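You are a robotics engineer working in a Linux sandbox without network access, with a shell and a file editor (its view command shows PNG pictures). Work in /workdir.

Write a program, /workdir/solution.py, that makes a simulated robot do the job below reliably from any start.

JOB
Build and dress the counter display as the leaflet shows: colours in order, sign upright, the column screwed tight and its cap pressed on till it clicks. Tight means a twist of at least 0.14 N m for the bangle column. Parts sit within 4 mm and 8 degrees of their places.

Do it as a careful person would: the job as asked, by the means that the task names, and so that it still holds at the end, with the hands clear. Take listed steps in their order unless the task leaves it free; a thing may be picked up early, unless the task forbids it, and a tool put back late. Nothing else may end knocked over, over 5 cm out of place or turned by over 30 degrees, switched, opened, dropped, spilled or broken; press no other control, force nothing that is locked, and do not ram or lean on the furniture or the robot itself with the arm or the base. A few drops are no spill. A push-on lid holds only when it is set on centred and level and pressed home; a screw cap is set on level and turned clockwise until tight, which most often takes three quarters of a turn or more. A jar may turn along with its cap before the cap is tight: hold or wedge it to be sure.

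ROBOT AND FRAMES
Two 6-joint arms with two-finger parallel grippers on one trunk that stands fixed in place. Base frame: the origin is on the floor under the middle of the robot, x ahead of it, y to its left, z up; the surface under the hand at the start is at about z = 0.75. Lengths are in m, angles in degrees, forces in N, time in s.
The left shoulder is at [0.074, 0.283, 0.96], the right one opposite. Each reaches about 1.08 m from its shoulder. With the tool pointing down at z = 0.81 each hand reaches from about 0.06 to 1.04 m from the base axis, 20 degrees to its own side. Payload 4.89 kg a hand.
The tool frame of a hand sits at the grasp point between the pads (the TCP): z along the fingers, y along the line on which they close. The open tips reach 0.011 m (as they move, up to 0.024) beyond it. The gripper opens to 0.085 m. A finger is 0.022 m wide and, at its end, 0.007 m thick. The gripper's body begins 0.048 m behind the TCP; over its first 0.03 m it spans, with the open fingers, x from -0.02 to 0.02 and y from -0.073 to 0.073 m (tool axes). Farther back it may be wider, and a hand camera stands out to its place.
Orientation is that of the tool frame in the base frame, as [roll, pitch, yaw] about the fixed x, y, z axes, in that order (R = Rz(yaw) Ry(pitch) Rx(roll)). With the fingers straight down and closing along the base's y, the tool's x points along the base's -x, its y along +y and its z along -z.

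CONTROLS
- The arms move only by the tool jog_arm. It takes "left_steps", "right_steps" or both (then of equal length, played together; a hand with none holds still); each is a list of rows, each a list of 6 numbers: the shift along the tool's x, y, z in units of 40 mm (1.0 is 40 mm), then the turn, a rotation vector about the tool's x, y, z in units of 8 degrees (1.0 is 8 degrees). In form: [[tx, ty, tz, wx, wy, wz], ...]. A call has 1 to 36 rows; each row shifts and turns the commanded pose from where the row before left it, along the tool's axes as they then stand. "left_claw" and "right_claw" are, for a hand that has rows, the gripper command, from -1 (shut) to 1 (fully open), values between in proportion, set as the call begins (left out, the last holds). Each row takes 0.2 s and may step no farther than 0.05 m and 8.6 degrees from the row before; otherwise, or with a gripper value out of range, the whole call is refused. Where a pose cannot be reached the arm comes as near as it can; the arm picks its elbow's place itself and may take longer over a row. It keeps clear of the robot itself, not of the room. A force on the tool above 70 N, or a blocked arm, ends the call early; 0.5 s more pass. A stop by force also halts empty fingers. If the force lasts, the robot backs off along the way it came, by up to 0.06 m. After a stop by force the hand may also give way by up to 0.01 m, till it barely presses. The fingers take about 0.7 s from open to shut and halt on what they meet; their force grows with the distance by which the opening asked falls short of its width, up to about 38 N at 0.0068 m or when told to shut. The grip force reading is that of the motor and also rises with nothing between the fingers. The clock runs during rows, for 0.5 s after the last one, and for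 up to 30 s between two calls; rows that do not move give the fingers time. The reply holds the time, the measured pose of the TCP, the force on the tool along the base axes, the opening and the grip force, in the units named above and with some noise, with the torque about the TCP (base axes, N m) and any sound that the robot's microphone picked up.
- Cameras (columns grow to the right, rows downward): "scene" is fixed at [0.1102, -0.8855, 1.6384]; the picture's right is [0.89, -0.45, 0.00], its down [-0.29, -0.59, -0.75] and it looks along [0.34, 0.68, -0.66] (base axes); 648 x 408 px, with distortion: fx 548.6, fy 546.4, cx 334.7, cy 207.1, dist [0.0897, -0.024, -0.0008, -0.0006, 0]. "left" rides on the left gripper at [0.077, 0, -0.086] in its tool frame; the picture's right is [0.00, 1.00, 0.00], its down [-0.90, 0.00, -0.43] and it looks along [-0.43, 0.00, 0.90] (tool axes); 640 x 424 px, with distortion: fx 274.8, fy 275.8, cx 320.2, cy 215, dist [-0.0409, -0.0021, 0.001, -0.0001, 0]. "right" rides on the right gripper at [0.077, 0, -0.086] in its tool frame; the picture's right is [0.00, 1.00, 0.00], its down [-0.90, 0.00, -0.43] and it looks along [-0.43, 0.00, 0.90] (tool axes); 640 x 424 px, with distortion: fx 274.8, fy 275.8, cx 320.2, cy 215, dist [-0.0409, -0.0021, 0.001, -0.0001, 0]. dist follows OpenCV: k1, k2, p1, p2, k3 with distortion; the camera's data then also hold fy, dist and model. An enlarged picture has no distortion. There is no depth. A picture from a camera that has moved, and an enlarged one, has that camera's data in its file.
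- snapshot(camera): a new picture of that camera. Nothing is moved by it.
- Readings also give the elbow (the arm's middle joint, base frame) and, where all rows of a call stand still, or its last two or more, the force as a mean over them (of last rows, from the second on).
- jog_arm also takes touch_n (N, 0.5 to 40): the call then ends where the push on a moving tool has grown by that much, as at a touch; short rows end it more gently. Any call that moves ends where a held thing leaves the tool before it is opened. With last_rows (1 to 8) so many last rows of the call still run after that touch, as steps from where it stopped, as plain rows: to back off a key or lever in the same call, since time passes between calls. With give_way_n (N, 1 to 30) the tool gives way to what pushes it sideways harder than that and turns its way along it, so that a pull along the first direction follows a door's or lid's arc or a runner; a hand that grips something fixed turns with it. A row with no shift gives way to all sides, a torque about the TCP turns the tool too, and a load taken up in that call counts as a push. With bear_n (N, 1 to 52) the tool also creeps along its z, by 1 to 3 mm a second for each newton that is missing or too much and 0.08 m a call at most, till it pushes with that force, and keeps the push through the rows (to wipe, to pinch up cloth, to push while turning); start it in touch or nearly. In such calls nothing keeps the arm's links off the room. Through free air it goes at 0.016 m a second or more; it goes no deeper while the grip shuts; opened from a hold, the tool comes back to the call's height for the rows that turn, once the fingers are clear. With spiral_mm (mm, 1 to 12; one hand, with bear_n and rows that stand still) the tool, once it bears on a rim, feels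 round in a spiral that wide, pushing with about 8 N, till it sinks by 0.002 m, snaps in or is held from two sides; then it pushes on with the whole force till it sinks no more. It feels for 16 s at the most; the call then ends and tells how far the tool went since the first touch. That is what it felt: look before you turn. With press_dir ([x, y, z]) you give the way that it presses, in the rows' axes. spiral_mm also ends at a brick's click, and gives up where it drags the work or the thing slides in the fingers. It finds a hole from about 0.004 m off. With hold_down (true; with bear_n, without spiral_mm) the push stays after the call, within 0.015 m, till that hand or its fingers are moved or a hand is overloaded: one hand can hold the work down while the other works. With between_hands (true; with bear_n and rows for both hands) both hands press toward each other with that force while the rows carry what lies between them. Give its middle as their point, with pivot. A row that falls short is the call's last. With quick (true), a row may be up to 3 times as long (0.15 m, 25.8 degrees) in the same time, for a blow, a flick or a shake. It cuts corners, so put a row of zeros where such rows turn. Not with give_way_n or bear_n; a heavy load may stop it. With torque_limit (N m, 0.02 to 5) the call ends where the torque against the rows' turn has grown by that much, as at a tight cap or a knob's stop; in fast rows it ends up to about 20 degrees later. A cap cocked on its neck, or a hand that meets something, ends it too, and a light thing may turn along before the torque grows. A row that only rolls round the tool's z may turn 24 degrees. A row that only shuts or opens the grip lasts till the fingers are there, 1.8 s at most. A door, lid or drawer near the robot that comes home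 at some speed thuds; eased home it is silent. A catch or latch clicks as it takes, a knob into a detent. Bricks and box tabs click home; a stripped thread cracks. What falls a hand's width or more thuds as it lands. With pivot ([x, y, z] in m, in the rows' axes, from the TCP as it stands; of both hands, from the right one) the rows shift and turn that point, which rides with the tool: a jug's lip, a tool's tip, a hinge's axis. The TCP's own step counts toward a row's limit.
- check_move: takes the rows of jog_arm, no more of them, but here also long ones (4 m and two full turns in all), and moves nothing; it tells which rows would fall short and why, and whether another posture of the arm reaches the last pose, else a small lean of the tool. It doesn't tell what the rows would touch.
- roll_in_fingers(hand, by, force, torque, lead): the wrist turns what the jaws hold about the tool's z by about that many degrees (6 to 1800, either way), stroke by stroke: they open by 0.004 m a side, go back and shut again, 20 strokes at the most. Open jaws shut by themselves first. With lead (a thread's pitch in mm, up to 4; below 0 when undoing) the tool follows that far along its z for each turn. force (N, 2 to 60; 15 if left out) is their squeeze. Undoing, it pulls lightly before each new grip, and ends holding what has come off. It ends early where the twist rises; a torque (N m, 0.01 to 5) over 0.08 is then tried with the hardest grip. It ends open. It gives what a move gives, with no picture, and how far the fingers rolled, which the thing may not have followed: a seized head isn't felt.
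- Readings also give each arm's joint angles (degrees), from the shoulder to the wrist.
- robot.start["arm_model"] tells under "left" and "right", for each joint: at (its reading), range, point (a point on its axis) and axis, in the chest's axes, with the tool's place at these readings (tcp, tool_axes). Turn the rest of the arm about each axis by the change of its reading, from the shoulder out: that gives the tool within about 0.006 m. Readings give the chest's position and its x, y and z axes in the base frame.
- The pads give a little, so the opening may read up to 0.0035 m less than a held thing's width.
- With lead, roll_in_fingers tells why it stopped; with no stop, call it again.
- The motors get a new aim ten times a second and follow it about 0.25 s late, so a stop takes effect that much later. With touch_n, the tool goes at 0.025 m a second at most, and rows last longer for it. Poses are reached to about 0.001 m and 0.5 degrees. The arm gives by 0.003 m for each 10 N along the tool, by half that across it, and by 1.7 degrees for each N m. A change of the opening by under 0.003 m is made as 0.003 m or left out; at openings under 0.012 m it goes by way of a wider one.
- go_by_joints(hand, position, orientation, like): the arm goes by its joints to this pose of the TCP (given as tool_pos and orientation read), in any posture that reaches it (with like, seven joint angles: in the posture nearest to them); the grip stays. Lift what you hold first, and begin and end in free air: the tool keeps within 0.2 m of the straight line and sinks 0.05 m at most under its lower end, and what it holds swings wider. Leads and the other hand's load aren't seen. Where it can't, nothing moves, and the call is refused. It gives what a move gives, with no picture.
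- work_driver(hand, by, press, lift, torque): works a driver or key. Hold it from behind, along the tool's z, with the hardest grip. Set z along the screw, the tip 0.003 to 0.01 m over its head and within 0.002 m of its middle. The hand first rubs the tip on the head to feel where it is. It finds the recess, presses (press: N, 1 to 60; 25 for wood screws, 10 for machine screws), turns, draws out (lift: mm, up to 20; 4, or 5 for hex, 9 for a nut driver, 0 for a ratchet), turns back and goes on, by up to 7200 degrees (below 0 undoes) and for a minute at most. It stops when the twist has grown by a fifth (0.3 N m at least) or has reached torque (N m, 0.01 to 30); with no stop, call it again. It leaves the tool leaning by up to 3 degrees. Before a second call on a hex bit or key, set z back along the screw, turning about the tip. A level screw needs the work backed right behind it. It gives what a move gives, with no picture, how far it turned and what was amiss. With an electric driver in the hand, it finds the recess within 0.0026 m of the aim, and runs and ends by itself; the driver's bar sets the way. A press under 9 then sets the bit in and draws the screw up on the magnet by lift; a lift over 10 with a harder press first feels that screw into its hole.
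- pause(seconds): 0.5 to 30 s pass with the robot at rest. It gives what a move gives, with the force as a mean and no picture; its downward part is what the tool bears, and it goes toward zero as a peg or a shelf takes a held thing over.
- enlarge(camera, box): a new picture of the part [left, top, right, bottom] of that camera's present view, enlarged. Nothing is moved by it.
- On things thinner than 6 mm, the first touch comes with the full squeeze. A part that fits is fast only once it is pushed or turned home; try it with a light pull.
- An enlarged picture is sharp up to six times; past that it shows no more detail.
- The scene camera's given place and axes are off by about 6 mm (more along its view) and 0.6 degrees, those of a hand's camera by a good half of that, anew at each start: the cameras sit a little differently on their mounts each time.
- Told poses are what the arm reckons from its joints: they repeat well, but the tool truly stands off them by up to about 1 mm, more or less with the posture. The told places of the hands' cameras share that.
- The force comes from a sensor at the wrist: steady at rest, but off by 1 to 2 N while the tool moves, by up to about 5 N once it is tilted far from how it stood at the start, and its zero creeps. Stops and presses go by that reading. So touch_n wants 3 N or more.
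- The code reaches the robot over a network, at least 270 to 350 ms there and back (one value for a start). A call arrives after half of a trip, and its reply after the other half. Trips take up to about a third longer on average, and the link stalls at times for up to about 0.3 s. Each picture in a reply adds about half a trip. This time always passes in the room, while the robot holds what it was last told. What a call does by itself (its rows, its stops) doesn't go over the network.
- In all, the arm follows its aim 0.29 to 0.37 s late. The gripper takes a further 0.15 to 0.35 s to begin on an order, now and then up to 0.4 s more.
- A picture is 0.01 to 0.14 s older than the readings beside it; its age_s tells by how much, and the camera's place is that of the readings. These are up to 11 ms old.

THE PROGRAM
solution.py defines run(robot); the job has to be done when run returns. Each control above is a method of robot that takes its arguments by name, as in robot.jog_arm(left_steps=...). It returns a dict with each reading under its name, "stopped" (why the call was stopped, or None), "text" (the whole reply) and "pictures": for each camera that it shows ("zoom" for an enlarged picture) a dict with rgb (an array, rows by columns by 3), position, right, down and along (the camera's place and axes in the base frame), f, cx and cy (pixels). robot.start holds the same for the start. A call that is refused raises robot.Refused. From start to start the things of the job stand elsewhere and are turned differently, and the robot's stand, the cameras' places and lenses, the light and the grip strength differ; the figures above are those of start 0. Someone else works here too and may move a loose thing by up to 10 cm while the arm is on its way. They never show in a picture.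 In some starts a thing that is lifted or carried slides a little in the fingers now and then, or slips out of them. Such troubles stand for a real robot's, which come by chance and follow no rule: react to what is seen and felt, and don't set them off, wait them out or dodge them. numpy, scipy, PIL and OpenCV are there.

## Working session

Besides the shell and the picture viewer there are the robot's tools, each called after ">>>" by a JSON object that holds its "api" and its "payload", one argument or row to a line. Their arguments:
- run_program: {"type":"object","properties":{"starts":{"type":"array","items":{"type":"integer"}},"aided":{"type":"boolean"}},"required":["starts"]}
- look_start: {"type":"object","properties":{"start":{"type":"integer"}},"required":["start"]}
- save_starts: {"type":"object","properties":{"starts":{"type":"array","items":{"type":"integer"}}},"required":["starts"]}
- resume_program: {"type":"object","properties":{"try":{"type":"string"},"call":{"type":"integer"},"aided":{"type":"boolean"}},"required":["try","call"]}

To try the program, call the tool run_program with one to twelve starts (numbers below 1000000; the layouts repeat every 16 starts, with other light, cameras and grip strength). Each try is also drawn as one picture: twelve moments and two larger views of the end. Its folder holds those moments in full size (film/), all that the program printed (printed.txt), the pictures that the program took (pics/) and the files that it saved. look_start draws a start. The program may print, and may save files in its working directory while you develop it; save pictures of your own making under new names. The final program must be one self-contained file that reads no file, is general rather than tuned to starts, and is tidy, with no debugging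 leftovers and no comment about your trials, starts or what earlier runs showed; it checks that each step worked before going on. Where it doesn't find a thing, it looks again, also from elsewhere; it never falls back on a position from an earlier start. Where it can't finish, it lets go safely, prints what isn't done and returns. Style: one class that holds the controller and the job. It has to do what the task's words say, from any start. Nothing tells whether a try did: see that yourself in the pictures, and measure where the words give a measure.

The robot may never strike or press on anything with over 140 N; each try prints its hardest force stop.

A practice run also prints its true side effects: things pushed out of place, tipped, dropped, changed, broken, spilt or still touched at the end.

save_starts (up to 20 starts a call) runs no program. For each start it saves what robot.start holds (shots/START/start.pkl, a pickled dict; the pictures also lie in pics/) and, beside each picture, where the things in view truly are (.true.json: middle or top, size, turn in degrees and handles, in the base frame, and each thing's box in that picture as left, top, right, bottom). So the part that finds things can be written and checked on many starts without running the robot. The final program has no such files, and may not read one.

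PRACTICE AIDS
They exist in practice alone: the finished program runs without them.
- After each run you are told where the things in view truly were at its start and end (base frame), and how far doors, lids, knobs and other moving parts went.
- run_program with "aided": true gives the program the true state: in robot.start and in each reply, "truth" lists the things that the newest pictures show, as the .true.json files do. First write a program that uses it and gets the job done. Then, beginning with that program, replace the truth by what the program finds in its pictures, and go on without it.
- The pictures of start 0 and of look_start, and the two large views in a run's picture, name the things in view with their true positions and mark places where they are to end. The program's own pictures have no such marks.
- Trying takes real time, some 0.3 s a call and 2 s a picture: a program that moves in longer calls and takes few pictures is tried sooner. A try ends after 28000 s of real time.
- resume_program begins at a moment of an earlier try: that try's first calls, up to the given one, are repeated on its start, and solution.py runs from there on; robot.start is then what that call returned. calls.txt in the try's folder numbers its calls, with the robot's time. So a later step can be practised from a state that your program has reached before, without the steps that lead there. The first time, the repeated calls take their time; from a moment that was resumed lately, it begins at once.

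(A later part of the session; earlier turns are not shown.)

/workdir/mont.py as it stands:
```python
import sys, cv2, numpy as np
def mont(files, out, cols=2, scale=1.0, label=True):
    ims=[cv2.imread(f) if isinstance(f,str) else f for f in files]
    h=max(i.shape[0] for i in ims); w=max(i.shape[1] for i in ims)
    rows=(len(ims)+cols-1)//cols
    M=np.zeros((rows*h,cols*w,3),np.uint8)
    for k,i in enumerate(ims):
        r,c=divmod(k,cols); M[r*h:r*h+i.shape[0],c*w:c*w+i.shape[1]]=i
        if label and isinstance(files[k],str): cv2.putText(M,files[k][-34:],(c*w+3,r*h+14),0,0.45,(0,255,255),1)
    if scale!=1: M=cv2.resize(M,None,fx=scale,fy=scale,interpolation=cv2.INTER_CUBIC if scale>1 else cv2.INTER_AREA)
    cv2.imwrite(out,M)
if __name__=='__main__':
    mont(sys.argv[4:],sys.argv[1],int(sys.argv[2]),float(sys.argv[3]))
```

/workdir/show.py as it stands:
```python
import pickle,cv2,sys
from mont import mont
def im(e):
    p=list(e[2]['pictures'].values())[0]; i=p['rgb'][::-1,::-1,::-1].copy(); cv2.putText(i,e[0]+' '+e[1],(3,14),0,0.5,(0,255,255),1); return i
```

>>> {"api": "run_program", "payload": {
  "starts": [4,5,6,7,8,9,10,11,12,13,14,15],
  "aided": true
}}

```text
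start 4: the program ran to its end; ended at 99 s after 58 calls; force stops 0; side effects: none; picture: runs/008_start4/film.png
truly, at the start (base frame, m): short ring post middle [0.615, 0.287, 0.79], turned -90.0 degrees; resin ring middle [0.33, 0.091, 0.755], turned 109.0 degrees; medium ring post middle [0.699, -0.136, 0.771], turned 93.0 degrees; resin ring middle [0.449, 0.341, 0.767], turned 178.0 degrees; tall ring post middle [0.507, 0.424, 0.762], turned -98.0 degrees; resin ring middle [0.351, 0.307, 0.767], turned 121.0 degrees; medium ring post middle [0.707, 0.265, 0.783], turned -94.0 degrees; resin ring middle [0.381, 0.186, 0.767], turned -135.0 degrees; short ring post middle [0.656, 0.283, 0.788], turned 34.0 degrees; resin ring middle [0.374, 0.357, 0.767], turned 52.0 degrees; sign holder middle [0.56, 0.32, 0.812], turned -90.0 degrees; sign holder middle [0.56, 0.26, 0.812], turned -90.0 degrees; display sign middle [0.395, 0.0, 0.794], turned -90.0 degrees; small resin bangle middle [0.332, -0.18, 0.765], turned -91.0 degrees; small resin bangle middle [0.439, -0.285, 0.769], turned 39.0 degrees; small resin bangle middle [0.546, -0.214, 0.769], turned 103.0 degrees
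truly, at the end (base frame, m): short ring post middle [0.615, 0.287, 0.79], turned -90.0 degrees; resin ring middle [0.33, 0.091, 0.755], turned 109.0 degrees; medium ring post middle [0.699, -0.136, 0.771], turned 93.0 degrees; resin ring middle [0.449, 0.341, 0.767], turned 178.0 degrees; tall ring post middle [0.507, 0.424, 0.762], turned -98.0 degrees; resin ring middle [0.351, 0.307, 0.767], turned 121.0 degrees; medium ring post middle [0.707, 0.265, 0.783], turned -94.0 degrees; resin ring middle [0.381, 0.186, 0.767], turned -135.0 degrees; short ring post middle [0.656, 0.283, 0.788], turned 34.0 degrees; resin ring middle [0.374, 0.357, 0.767], turned 52.0 degrees; sign holder middle [0.56, 0.32, 0.812], turned -90.0 degrees; sign holder middle [0.56, 0.26, 0.812], turned -90.0 degrees; display sign middle [0.395, 0.0, 0.794], turned -90.0 degrees; small resin bangle middle [0.332, -0.18, 0.765], turned -91.0 degrees; small resin bangle middle [0.439, -0.285, 0.769], turned 39.0 degrees; small resin bangle middle [0.546, -0.214, 0.769], turned 103.0 degrees

start 5: the program ran to its end; ended at 99 s after 58 calls; force stops 0; side effects: none; picture: runs/008_start5/film.png
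truly, at the start (base frame, m): short ring post middle [0.626, 0.277, 0.776], turned 129.0 degrees; resin ring middle [0.308, 0.085, 0.767], turned -36.0 degrees; medium ring post middle [0.603, 0.036, 0.795], turned -119.0 degrees; resin ring middle [0.309, 0.143, 0.767], turned 146.0 degrees; tall ring post middle [0.371, 0.262, 0.802], turned 36.0 degrees; resin ring middle [0.506, 0.383, 0.763], turned -172.0 degrees; medium ring post middle [0.613, 0.22, 0.795], turned 177.0 degrees; resin ring middle [0.395, 0.385, 0.755], turned 16.0 degrees; short ring post middle [0.51, 0.201, 0.79], turned -90.0 degrees; resin ring middle [0.408, 0.199, 0.767], turned -112.0 degrees; sign holder middle [0.51, 0.32, 0.812], turned -90.0 degrees; sign holder middle [0.51, 0.26, 0.812], turned -90.0 degrees; display sign middle [0.345, 0.0, 0.794], turned -90.0 degrees; small resin bangle middle [0.42, -0.368, 0.769], turned -18.0 degrees; small resin bangle middle [0.375, -0.215, 0.769], turned -90.0 degrees; small resin bangle middle [0.32, -0.32, 0.769], turned -76.0 degrees
truly, at the end (base frame, m): short ring post middle [0.626, 0.277, 0.776], turned 129.0 degrees; resin ring middle [0.308, 0.085, 0.767], turned -36.0 degrees; medium ring post middle [0.603, 0.036, 0.795], turned -119.0 degrees; resin ring middle [0.309, 0.143, 0.767], turned 146.0 degrees; tall ring post middle [0.371, 0.262, 0.802], turned 36.0 degrees; resin ring middle [0.506, 0.383, 0.763], turned -172.0 degrees; medium ring post middle [0.613, 0.22, 0.795], turned 177.0 degrees; resin ring middle [0.395, 0.385, 0.755], turned 16.0 degrees; short ring post middle [0.51, 0.201, 0.79], turned -90.0 degrees; resin ring middle [0.408, 0.199, 0.767], turned -112.0 degrees; sign holder middle [0.51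, 0.32, 0.812], turned -90.0 degrees; sign holder middle [0.51, 0.26, 0.812], turned -90.0 degrees; display sign middle [0.345, 0.0, 0.794], turned -90.0 degrees; small resin bangle middle [0.42, -0.368, 0.769], turned -18.0 degrees; small resin bangle middle [0.375, -0.215, 0.769], turned -90.0 degrees; small resin bangle middle [0.32, -0.32, 0.769], turned -76.0 degrees

start 6: the program ran to its end; ended at 91 s after 58 calls; force stops 0; side effects: none; picture: runs/008_start6/film.png
truly, at the start (base frame, m): short ring post middle [0.691, 0.199, 0.761], turned 94.0 degrees; resin ring middle [0.525, 0.388, 0.767], turned 76.0 degrees; medium ring post middle [0.615, 0.251, 0.797], turned -90.0 degrees; resin ring middle [0.366, 0.4, 0.767], turned -15.0 degrees; tall ring post middle [0.442, 0.44, 0.79], turned -171.0 degrees; resin ring middle [0.433, 0.37, 0.767], turned 18.0 degrees; medium ring post middle [0.685, 0.292, 0.766], turned -29.0 degrees; resin ring middle [0.36, 0.339, 0.767], turned 173.0 degrees; short ring post middle [0.56, 0.251, 0.79], turned -90.0 degrees; resin ring middle [0.35, 0.121, 0.767], turned 160.0 degrees; sign holder middle [0.56, 0.37, 0.812], turned -90.0 degrees; sign holder middle [0.56, 0.31, 0.812], turned -90.0 degrees; display sign middle [0.395, 0.05, 0.794], turned -90.0 degrees; small resin bangle middle [0.515, -0.305, 0.769], turned 92.0 degrees; small resin bangle middle [0.368, -0.167, 0.769], turned -108.0 degrees; small resin bangle middle [0.335, -0.073, 0.766], turned -3.0 degrees
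truly, at the end (base frame, m): short ring post middle [0.691, 0.199, 0.761], turned 94.0 degrees; medium ring post middle [0.615, 0.251, 0.797], turned -90.0 degrees; resin ring middle [0.366, 0.4, 0.767], turned -15.0 degrees; tall ring post middle [0.442, 0.44, 0.79], turned -171.0 degrees; resin ring middle [0.433, 0.37, 0.767], turned 18.0 degrees; medium ring post middle [0.685, 0.292, 0.766], turned -29.0 degrees; resin ring middle [0.36, 0.339, 0.767], turned 173.0 degrees; short ring post middle [0.56, 0.251, 0.79], turned -90.0 degrees; resin ring middle [0.35, 0.121, 0.767], turned 160.0 degrees; sign holder middle [0.56, 0.31, 0.812], turned -90.0 degrees; display sign middle [0.395, 0.05, 0.794], turned -90.0 degrees; small resin bangle middle [0.515, -0.305, 0.769], turned 92.0 degrees; small resin bangle middle [0.368, -0.167, 0.769], turned -108.0 degrees; small resin bangle middle [0.335, -0.073, 0.766], turned -3.0 degrees; small resin bangle middle [0.547, -0.163, 0.769], turned 109.0 degrees; bangle column middle [0.647, -0.158, 0.784], turned -24.0 degrees

start 7: the program ran to its end; ended at 99 s after 58 calls; force stops 0; side effects: none; picture: runs/008_start7/film.png
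truly, at the start (base frame, m): short ring post middle [0.807, 0.164, 0.788], turned -167.0 degrees; resin ring middle [0.561, 0.304, 0.767], turned -13.0 degrees; medium ring post middle [0.8, 0.225, 0.795], turned -107.0 degrees; resin ring middle [0.605, 0.258, 0.767], turned 48.0 degrees; tall ring post middle [0.58, 0.35, 0.802], turned 68.0 degrees; resin ring middle [0.47, 0.156, 0.755], turned 24.0 degrees; medium ring post middle [0.865, 0.278, 0.783], turned -153.0 degrees; resin ring middle [0.489, -0.082, 0.763], turned 114.0 degrees; short ring post middle [0.799, 0.091, 0.788], turned 11.0 degrees; resin ring middle [0.693, 0.385, 0.755], turned -88.0 degrees; sign holder middle [0.71, 0.32, 0.812], turned -90.0 degrees; sign holder middle [0.71, 0.26, 0.812], turned -90.0 degrees; display sign middle [0.545, 0.0, 0.794], turned -90.0 degrees; small resin bangle middle [0.5, -0.225, 0.769], turned 95.0 degrees; small resin bangle middle [0.575, -0.215, 0.769], turned -90.0 degrees; small resin bangle middle [0.517, -0.359, 0.769], turned 84.0 degrees
truly, at the end (base frame, m): short ring post middle [0.807, 0.164, 0.788], turned -167.0 degrees; resin ring middle [0.561, 0.304, 0.767], turned -13.0 degrees; medium ring post middle [0.8, 0.225, 0.795], turned -107.0 degrees; resin ring middle [0.605, 0.258, 0.767], turned 48.0 degrees; tall ring post middle [0.58, 0.35, 0.802], turned 68.0 degrees; resin ring middle [0.47, 0.156, 0.755], turned 24.0 degrees; medium ring post middle [0.865, 0.278, 0.783], turned -153.0 degrees; resin ring middle [0.489, -0.082, 0.763], turned 114.0 degrees; short ring post middle [0.799, 0.091, 0.788], turned 11.0 degrees; resin ring middle [0.693, 0.385, 0.755], turned -88.0 degrees; sign holder middle [0.71, 0.32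, 0.812], turned -90.0 degrees; sign holder middle [0.71, 0.26, 0.812], turned -90.0 degrees; display sign middle [0.545, 0.0, 0.794], turned -90.0 degrees; small resin bangle middle [0.5, -0.225, 0.769], turned 95.0 degrees; small resin bangle middle [0.575, -0.215, 0.769], turned -90.0 degrees; small resin bangle middle [0.517, -0.359, 0.769], turned 84.0 degrees

start 8: the program ran to its end; ended at 103 s after 58 calls; force stops 0; side effects: none; picture: runs/008_start8/film.png
truly, at the start (base frame, m): short ring post middle [0.599, 0.013, 0.788], turned 76.0 degrees; resin ring middle [0.426, 0.233, 0.767], turned 176.0 degrees; medium ring post middle [0.657, 0.215, 0.783], turned 89.0 degrees; resin ring middle [0.27, 0.136, 0.755], turned 86.0 degrees; tall ring post middle [0.38, 0.102, 0.802], turned -157.0 degrees; resin ring middle [0.443, 0.315, 0.767], turned 23.0 degrees; medium ring post middle [0.635, 0.157, 0.766], turned 106.0 degrees; resin ring middle [0.288, 0.255, 0.763], turned 165.0 degrees; short ring post middle [0.62, 0.113, 0.776], turned -8.0 degrees; resin ring middle [0.362, 0.302, 0.767], turned -70.0 degrees; sign holder middle [0.51, 0.27, 0.812], turned -90.0 degrees; sign holder middle [0.51, 0.21, 0.812], turned -90.0 degrees; display sign middle [0.345, -0.05, 0.794], turned -90.0 degrees; small resin bangle middle [0.442, -0.367, 0.769], turned 123.0 degrees; small resin bangle middle [0.49, -0.257, 0.769], turned -155.0 degrees; small resin bangle middle [0.328, -0.423, 0.768], turned -86.0 degrees
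truly, at the end (base frame, m): short ring post middle [0.599, 0.013, 0.788], turned 76.0 degrees; resin ring middle [0.426, 0.233, 0.767], turned 176.0 degrees; medium ring post middle [0.657, 0.215, 0.783], turned 89.0 degrees; resin ring middle [0.27, 0.136, 0.755], turned 86.0 degrees; tall ring post middle [0.38, 0.102, 0.802], turned -157.0 degrees; resin ring middle [0.443, 0.315, 0.767], turned 23.0 degrees; medium ring post middle [0.635, 0.157, 0.766], turned 106.0 degrees; resin ring middle [0.288, 0.255, 0.763], turned 165.0 degrees; short ring post middle [0.62, 0.113, 0.776], turned -8.0 degrees; resin ring middle [0.362, 0.302, 0.767], turned -70.0 degrees; sign holder middle [0.51, 0.27, 0.812], turned -90.0 degrees; sign holder middle [0.51, 0.21, 0.812], turned -90.0 degrees; display sign middle [0.345, -0.05, 0.794], turned -90.0 degrees; small resin bangle middle [0.442, -0.367, 0.769], turned 123.0 degrees; small resin bangle middle [0.49, -0.257, 0.769], turned -155.0 degrees; small resin bangle middle [0.328, -0.423, 0.768], turned -86.0 degrees

start 9: the program ran to its end; ended at 97 s after 58 calls; force stops 0; side effects: none; picture: runs/008_start9/film.png
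truly, at the start (base frame, m): short ring post middle [0.704, 0.098, 0.788], turned -95.0 degrees; resin ring middle [0.387, -0.008, 0.762], turned 86.0 degrees; medium ring post middle [0.72, -0.015, 0.783], turned -18.0 degrees; resin ring middle [0.567, 0.179, 0.767], turned 57.0 degrees; tall ring post middle [0.457, 0.212, 0.802], turned 151.0 degrees; resin ring middle [0.389, 0.238, 0.763], turned 56.0 degrees; medium ring post middle [0.665, 0.194, 0.797], turned -90.0 degrees; resin ring middle [0.536, 0.246, 0.767], turned 178.0 degrees; short ring post middle [0.712, 0.172, 0.788], turned -114.0 degrees; resin ring middle [0.721, 0.307, 0.763], turned -103.0 degrees; sign holder middle [0.61, 0.27, 0.812], turned -90.0 degrees; sign holder middle [0.61, 0.21, 0.812], turned -90.0 degrees; display sign middle [0.445, -0.05, 0.794], turned -90.0 degrees; small resin bangle middle [0.632, -0.385, 0.769], turned 141.0 degrees; small resin bangle middle [0.388, -0.157, 0.767], turned -170.0 degrees; small resin bangle middle [0.468, -0.319, 0.769], turned 81.0 degrees
truly, at the end (base frame, m): short ring post middle [0.704, 0.098, 0.788], turned -95.0 degrees; resin ring middle [0.387, -0.008, 0.762], turned 86.0 degrees; medium ring post middle [0.72, -0.015, 0.783], turned -18.0 degrees; resin ring middle [0.567, 0.179, 0.767], turned 57.0 degrees; tall ring post middle [0.457, 0.212, 0.802], turned 151.0 degrees; medium ring post middle [0.665, 0.194, 0.797], turned -90.0 degrees; resin ring middle [0.536, 0.246, 0.767], turned 178.0 degrees; short ring post middle [0.712, 0.172, 0.788], turned -114.0 degrees; resin ring middle [0.721, 0.307, 0.763], turned -103.0 degrees; sign holder middle [0.61, 0.27, 0.812], turned -90.0 degrees; sign holder middle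 [0.61, 0.21, 0.812], turned -90.0 degrees; display sign middle [0.445, -0.05, 0.794], turned -90.0 degrees; small resin bangle middle [0.632, -0.385, 0.769], turned 141.0 degrees; small resin bangle middle [0.388, -0.157, 0.767], turned -170.0 degrees; small resin bangle middle [0.468, -0.319, 0.769], turned 81.0 degrees; small resin bangle middle [0.384, -0.335, 0.766], turned 33.0 degrees

start 10: the program ran to its end; ended at 100 s after 58 calls; force stops 0; side effects: none; picture: runs/008_start10/film.png
truly, at the start (base frame, m): short ring post middle [0.712, 0.242, 0.788], turned 111.0 degrees; resin ring middle [0.45, 0.306, 0.767], turned -116.0 degrees; medium ring post middle [0.665, 0.201, 0.797], turned -90.0 degrees; resin ring middle [0.4, 0.328, 0.767], turned 54.0 degrees; tall ring post middle [0.572, 0.186, 0.802], turned 101.0 degrees; resin ring middle [0.496, 0.314, 0.767], turned -15.0 degrees; medium ring post middle [0.707, 0.285, 0.795], turned 106.0 degrees; resin ring middle [0.449, 0.156, 0.767], turned 151.0 degrees; short ring post middle [0.721, 0.148, 0.776], turned -10.0 degrees; resin ring middle [0.631, 0.376, 0.763], turned 48.0 degrees; sign holder middle [0.61, 0.32, 0.812], turned -90.0 degrees; sign holder middle [0.61, 0.26, 0.812], turned -90.0 degrees; display sign middle [0.445, 0.0, 0.794], turned -90.0 degrees; small resin bangle middle [0.533, -0.384, 0.765], turned -141.0 degrees; small resin bangle middle [0.401, -0.226, 0.769], turned -92.0 degrees; small resin bangle middle [0.43, -0.34, 0.769], turned -155.0 degrees
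truly, at the end (base frame, m): short ring post middle [0.712, 0.242, 0.788], turned 111.0 degrees; resin ring middle [0.45, 0.306, 0.767], turned -116.0 degrees; medium ring post middle [0.665, 0.201, 0.797], turned -90.0 degrees; resin ring middle [0.4, 0.328, 0.767], turned 54.0 degrees; tall ring post middle [0.572, 0.186, 0.802], turned 101.0 degrees; medium ring post middle [0.707, 0.285, 0.795], turned 106.0 degrees; resin ring middle [0.449, 0.156, 0.767], turned 151.0 degrees; short ring post middle [0.721, 0.148, 0.776], turned -10.0 degrees; sign holder middle [0.61, 0.26, 0.812], turned -90.0 degrees; display sign middle [0.445, 0.0, 0.794], turned -90.0 degrees; small resin bangle middle [0.533, -0.384, 0.765], turned -141.0 degrees; small resin bangle middle [0.401, -0.226, 0.769], turned -92.0 degrees; small resin bangle middle [0.43, -0.34, 0.769], turned -155.0 degrees; small resin bangle middle [0.586, -0.217, 0.769], turned 3.0 degrees; bangle column middle [0.696, -0.227, 0.784], turned -27.0 degrees; column cap middle [0.68, -0.323, 0.77], turned 2.0 degrees

start 11: the program ran to its end; ended at 92 s after 58 calls; force stops 0; side effects: none; picture: runs/008_start11/film.png
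truly, at the start (base frame, m): short ring post middle [0.713, 0.295, 0.776], turned -123.0 degrees; resin ring middle [0.493, 0.403, 0.767], turned 31.0 degrees; medium ring post middle [0.703, 0.219, 0.761], turned -83.0 degrees; resin ring middle [0.324, 0.155, 0.755], turned 6.0 degrees; tall ring post middle [0.511, 0.236, 0.802], turned 34.0 degrees; resin ring middle [0.448, 0.4, 0.767], turned -95.0 degrees; medium ring post middle [0.655, 0.311, 0.795], turned 48.0 degrees; resin ring middle [0.331, 0.043, 0.755], turned 57.0 degrees; short ring post middle [0.652, 0.062, 0.788], turned -126.0 degrees; resin ring middle [0.387, 0.372, 0.767], turned 165.0 degrees; sign holder middle [0.56, 0.37, 0.812], turned -90.0 degrees; sign holder middle [0.56, 0.31, 0.812], turned -90.0 degrees; display sign middle [0.395, 0.05, 0.794], turned -90.0 degrees; small resin bangle middle [0.458, -0.304, 0.769], turned -140.0 degrees; small resin bangle middle [0.331, -0.187, 0.765], turned -164.0 degrees; small resin bangle middle [0.357, -0.332, 0.764], turned 2.0 degrees
truly, at the end (base frame, m): short ring post middle [0.713, 0.295, 0.776], turned -123.0 degrees; resin ring middle [0.493, 0.403, 0.767], turned 31.0 degrees; medium ring post middle [0.703, 0.219, 0.761], turned -83.0 degrees; resin ring middle [0.324, 0.155, 0.755], turned 6.0 degrees; tall ring post middle [0.511, 0.236, 0.802], turned 34.0 degrees; resin ring middle [0.448, 0.4, 0.767], turned -95.0 degrees; medium ring post middle [0.655, 0.311, 0.795], turned 48.0 degrees; resin ring middle [0.331, 0.043, 0.755], turned 57.0 degrees; short ring post middle [0.652, 0.062, 0.788], turned -126.0 degrees; resin ring middle [0.387, 0.372, 0.767], turned 165.0 degrees; sign holder middle [0.56,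 0.37, 0.812], turned -90.0 degrees; sign holder middle [0.56, 0.31, 0.812], turned -90.0 degrees; display sign middle [0.395, 0.05, 0.794], turned -90.0 degrees; small resin bangle middle [0.458, -0.304, 0.769], turned -140.0 degrees; small resin bangle middle [0.331, -0.187, 0.765], turned -164.0 degrees; small resin bangle middle [0.357, -0.332, 0.764], turned 2.0 degrees

start 12: the program ran to its end; ended at 94 s after 58 calls; force stops 0; side effects: none; picture: runs/008_start12/film.png
truly, at the start (base frame, m): short ring post middle [0.715, 0.237, 0.79], turned -90.0 degrees; resin ring middle [0.492, 0.296, 0.767], turned 88.0 degrees; medium ring post middle [0.752, -0.146, 0.795], turned -60.0 degrees; resin ring middle [0.549, 0.318, 0.767], turned 101.0 degrees; tall ring post middle [0.537, 0.202, 0.802], turned 66.0 degrees; resin ring middle [0.617, 0.241, 0.767], turned -9.0 degrees; medium ring post middle [0.771, 0.231, 0.783], turned -132.0 degrees; resin ring middle [0.431, -0.048, 0.755], turned 95.0 degrees; short ring post middle [0.829, 0.18, 0.762], turned -87.0 degrees; resin ring middle [0.531, 0.134, 0.767], turned -72.0 degrees; sign holder middle [0.66, 0.27, 0.812], turned -90.0 degrees; sign holder middle [0.66, 0.21, 0.812], turned -90.0 degrees; display sign middle [0.495, -0.05, 0.794], turned -90.0 degrees; small resin bangle middle [0.601, -0.423, 0.768], turned -5.0 degrees; small resin bangle middle [0.452, -0.264, 0.769], turned 44.0 degrees; small resin bangle middle [0.521, -0.434, 0.765], turned 80.0 degrees
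truly, at the end (base frame, m): short ring post middle [0.715, 0.237, 0.79], turned -90.0 degrees; medium ring post middle [0.752, -0.146, 0.795], turned -60.0 degrees; resin ring middle [0.549, 0.318, 0.767], turned 101.0 degrees; tall ring post middle [0.537, 0.202, 0.802], turned 66.0 degrees; resin ring middle [0.617, 0.241, 0.767], turned -9.0 degrees; medium ring post middle [0.771, 0.231, 0.783], turned -132.0 degrees; resin ring middle [0.431, -0.048, 0.755], turned 95.0 degrees; short ring post middle [0.829, 0.18, 0.762], turned -87.0 degrees; resin ring middle [0.531, 0.134, 0.767], turned -72.0 degrees; sign holder middle [0.66, 0.27, 0.812], turned -90.0 degrees; sign holder middle [0.66, 0.21, 0.812], turned -90.0 degrees; display sign middle [0.495, -0.05, 0.794], turned -90.0 degrees; small resin bangle middle [0.601, -0.423, 0.768], turned -5.0 degrees; small resin bangle middle [0.452, -0.264, 0.769], turned 44.0 degrees; small resin bangle middle [0.521, -0.434, 0.765], turned 80.0 degrees; small resin bangle middle [0.62, -0.265, 0.769], turned -90.0 degrees

start 13: the program ran to its end; ended at 94 s after 58 calls; force stops 0; side effects: none; picture: runs/008_start13/film.png
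truly, at the start (base frame, m): short ring post middle [0.75, 0.202, 0.776], turned -19.0 degrees; resin ring middle [0.413, 0.077, 0.767], turned 85.0 degrees; medium ring post middle [0.701, 0.013, 0.795], turned 51.0 degrees; resin ring middle [0.397, -0.026, 0.767], turned -107.0 degrees; tall ring post middle [0.688, 0.339, 0.79], turned 132.0 degrees; resin ring middle [0.438, 0.31, 0.767], turned -48.0 degrees; medium ring post middle [0.764, 0.248, 0.761], turned 89.0 degrees; resin ring middle [0.484, 0.076, 0.767], turned 93.0 degrees; short ring post middle [0.705, 0.065, 0.788], turned 139.0 degrees; resin ring middle [0.38, 0.248, 0.755], turned 119.0 degrees; sign holder middle [0.61, 0.27, 0.812], turned -90.0 degrees; sign holder middle [0.61, 0.21, 0.812], turned -90.0 degrees; display sign middle [0.445, -0.05, 0.794], turned -90.0 degrees; small resin bangle middle [0.506, -0.429, 0.766], turned -60.0 degrees; small resin bangle middle [0.426, -0.273, 0.769], turned 10.0 degrees; small resin bangle middle [0.588, -0.279, 0.769], turned 143.0 degrees
truly, at the end (base frame, m): short ring post middle [0.75, 0.202, 0.776], turned -19.0 degrees; resin ring middle [0.413, 0.077, 0.767], turned 85.0 degrees; medium ring post middle [0.701, 0.013, 0.795], turned 51.0 degrees; resin ring middle [0.397, -0.026, 0.767], turned -107.0 degrees; tall ring post middle [0.688, 0.339, 0.79], turned 132.0 degrees; resin ring middle [0.438, 0.31, 0.767], turned -48.0 degrees; medium ring post middle [0.764, 0.248, 0.761], turned 89.0 degrees; resin ring middle [0.484, 0.076, 0.767], turned 93.0 degrees; short ring post middle [0.705, 0.065, 0.788], turned 139.0 degrees; resin ring middle [0.38, 0.248, 0.755], turned 119.0 degrees; sign holder middle [0.61,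 0.27, 0.812], turned -90.0 degrees; sign holder middle [0.61, 0.21, 0.812], turned -90.0 degrees; display sign middle [0.445, -0.05, 0.794], turned -90.0 degrees; small resin bangle middle [0.506, -0.429, 0.766], turned -60.0 degrees; small resin bangle middle [0.426, -0.273, 0.769], turned 10.0 degrees; small resin bangle middle [0.588, -0.279, 0.769], turned 143.0 degrees

start 14: the program ran to its end; ended at 93 s after 58 calls; force stops 0; side effects: none; picture: runs/008_start14/film.png
truly, at the start (base frame, m): short ring post middle [0.693, 0.201, 0.776], turned 19.0 degrees; resin ring middle [0.388, 0.299, 0.767], turned -78.0 degrees; medium ring post middle [0.654, 0.082, 0.795], turned -92.0 degrees; resin ring middle [0.346, 0.13, 0.767], turned 138.0 degrees; tall ring post middle [0.338, 0.198, 0.79], turned -24.0 degrees; resin ring middle [0.486, 0.21, 0.767], turned 3.0 degrees; medium ring post middle [0.703, 0.012, 0.771], turned -116.0 degrees; resin ring middle [0.44, 0.119, 0.767], turned -71.0 degrees; short ring post middle [0.56, 0.151, 0.79], turned -90.0 degrees; resin ring middle [0.363, 0.026, 0.767], turned -2.0 degrees; sign holder middle [0.56, 0.27, 0.812], turned -90.0 degrees; sign holder middle [0.56, 0.21, 0.812], turned -90.0 degrees; display sign middle [0.395, -0.05, 0.794], turned -90.0 degrees; small resin bangle middle [0.486, -0.437, 0.764], turned -59.0 degrees; small resin bangle middle [0.329, -0.24, 0.765], turned -131.0 degrees; small resin bangle middle [0.429, -0.342, 0.769], turned 8.0 degrees
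truly, at the end (base frame, m): short ring post middle [0.693, 0.201, 0.776], turned 19.0 degrees; resin ring middle [0.388, 0.299, 0.767], turned -78.0 degrees; medium ring post middle [0.654, 0.082, 0.795], turned -92.0 degrees; resin ring middle [0.346, 0.13, 0.767], turned 138.0 degrees; tall ring post middle [0.338, 0.198, 0.79], turned -24.0 degrees; resin ring middle [0.486, 0.21, 0.767], turned 3.0 degrees; medium ring post middle [0.703, 0.012, 0.771], turned -116.0 degrees; resin ring middle [0.44, 0.119, 0.767], turned -71.0 degrees; short ring post middle [0.56, 0.151, 0.79], turned -90.0 degrees; resin ring middle [0.363, 0.026, 0.767], turned -2.0 degrees; sign holder middle [0.56, 0.27, 0.812], turned -90.0 degrees; sign holder middle [0.56, 0.21, 0.812], turned -90.0 degrees; display sign middle [0.395, -0.05, 0.794], turned -90.0 degrees; small resin bangle middle [0.486, -0.437, 0.764], turned -59.0 degrees; small resin bangle middle [0.329, -0.24, 0.765], turned -131.0 degrees; small resin bangle middle [0.429, -0.342, 0.769], turned 8.0 degrees

start 15: the program ran to its end; ended at 94 s after 58 calls; force stops 0; side effects: none; picture: runs/008_start15/film.png
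truly, at the start (base frame, m): short ring post middle [0.73, 0.081, 0.761], turned -84.0 degrees; resin ring middle [0.433, 0.183, 0.767], turned -29.0 degrees; medium ring post middle [0.721, 0.139, 0.761], turned 93.0 degrees; resin ring middle [0.335, 0.009, 0.761], turned 105.0 degrees; tall ring post middle [0.512, 0.291, 0.802], turned 80.0 degrees; resin ring middle [0.658, 0.36, 0.767], turned 83.0 degrees; medium ring post middle [0.699, 0.293, 0.783], turned 48.0 degrees; resin ring middle [0.421, 0.39, 0.767], turned -152.0 degrees; short ring post middle [0.671, 0.237, 0.776], turned 7.0 degrees; resin ring middle [0.623, 0.438, 0.755], turned -67.0 degrees; sign holder middle [0.56, 0.37, 0.812], turned -90.0 degrees; sign holder middle [0.56, 0.31, 0.812], turned -90.0 degrees; display sign middle [0.395, 0.05, 0.794], turned -90.0 degrees; small resin bangle middle [0.501, -0.187, 0.769], turned 30.0 degrees; small resin bangle middle [0.44, -0.28, 0.769], turned -170.0 degrees; small resin bangle middle [0.347, -0.123, 0.769], turned -71.0 degrees
truly, at the end (base frame, m): short ring post middle [0.73, 0.081, 0.761], turned -84.0 degrees; resin ring middle [0.433, 0.183, 0.767], turned -29.0 degrees; medium ring post middle [0.721, 0.139, 0.761], turned 93.0 degrees; resin ring middle [0.335, 0.009, 0.761], turned 105.0 degrees; tall ring post middle [0.512, 0.291, 0.802], turned 80.0 degrees; resin ring middle [0.658, 0.36, 0.767], turned 83.0 degrees; medium ring post middle [0.699, 0.293, 0.783], turned 48.0 degrees; resin ring middle [0.421, 0.39, 0.767], turned -152.0 degrees; short ring post middle [0.671, 0.237, 0.776], turned 7.0 degrees; sign holder middle [0.56, 0.37, 0.812], turned -90.0 degrees; sign holder middle [0.56, 0.31, 0.812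], turned -90.0 degrees; display sign middle [0.395, 0.05, 0.794], turned -90.0 degrees; small resin bangle middle [0.501, -0.187, 0.769], turned 30.0 degrees; small resin bangle middle [0.44, -0.28, 0.769], turned -170.0 degrees; small resin bangle middle [0.347, -0.123, 0.769], turned -71.0 degrees; small resin bangle middle [0.339, -0.292, 0.767], turned -52.0 degrees
```

```bash
cd /workdir; python3 - <<'E'
from show import *
B0,st,L=pickle.load(open('runs/008_start4/log.pkl','rb'))
mont([im(e) for e in L if e[0]=='sur'],'v/a.png',3)
E
```

```text
(no output)
```

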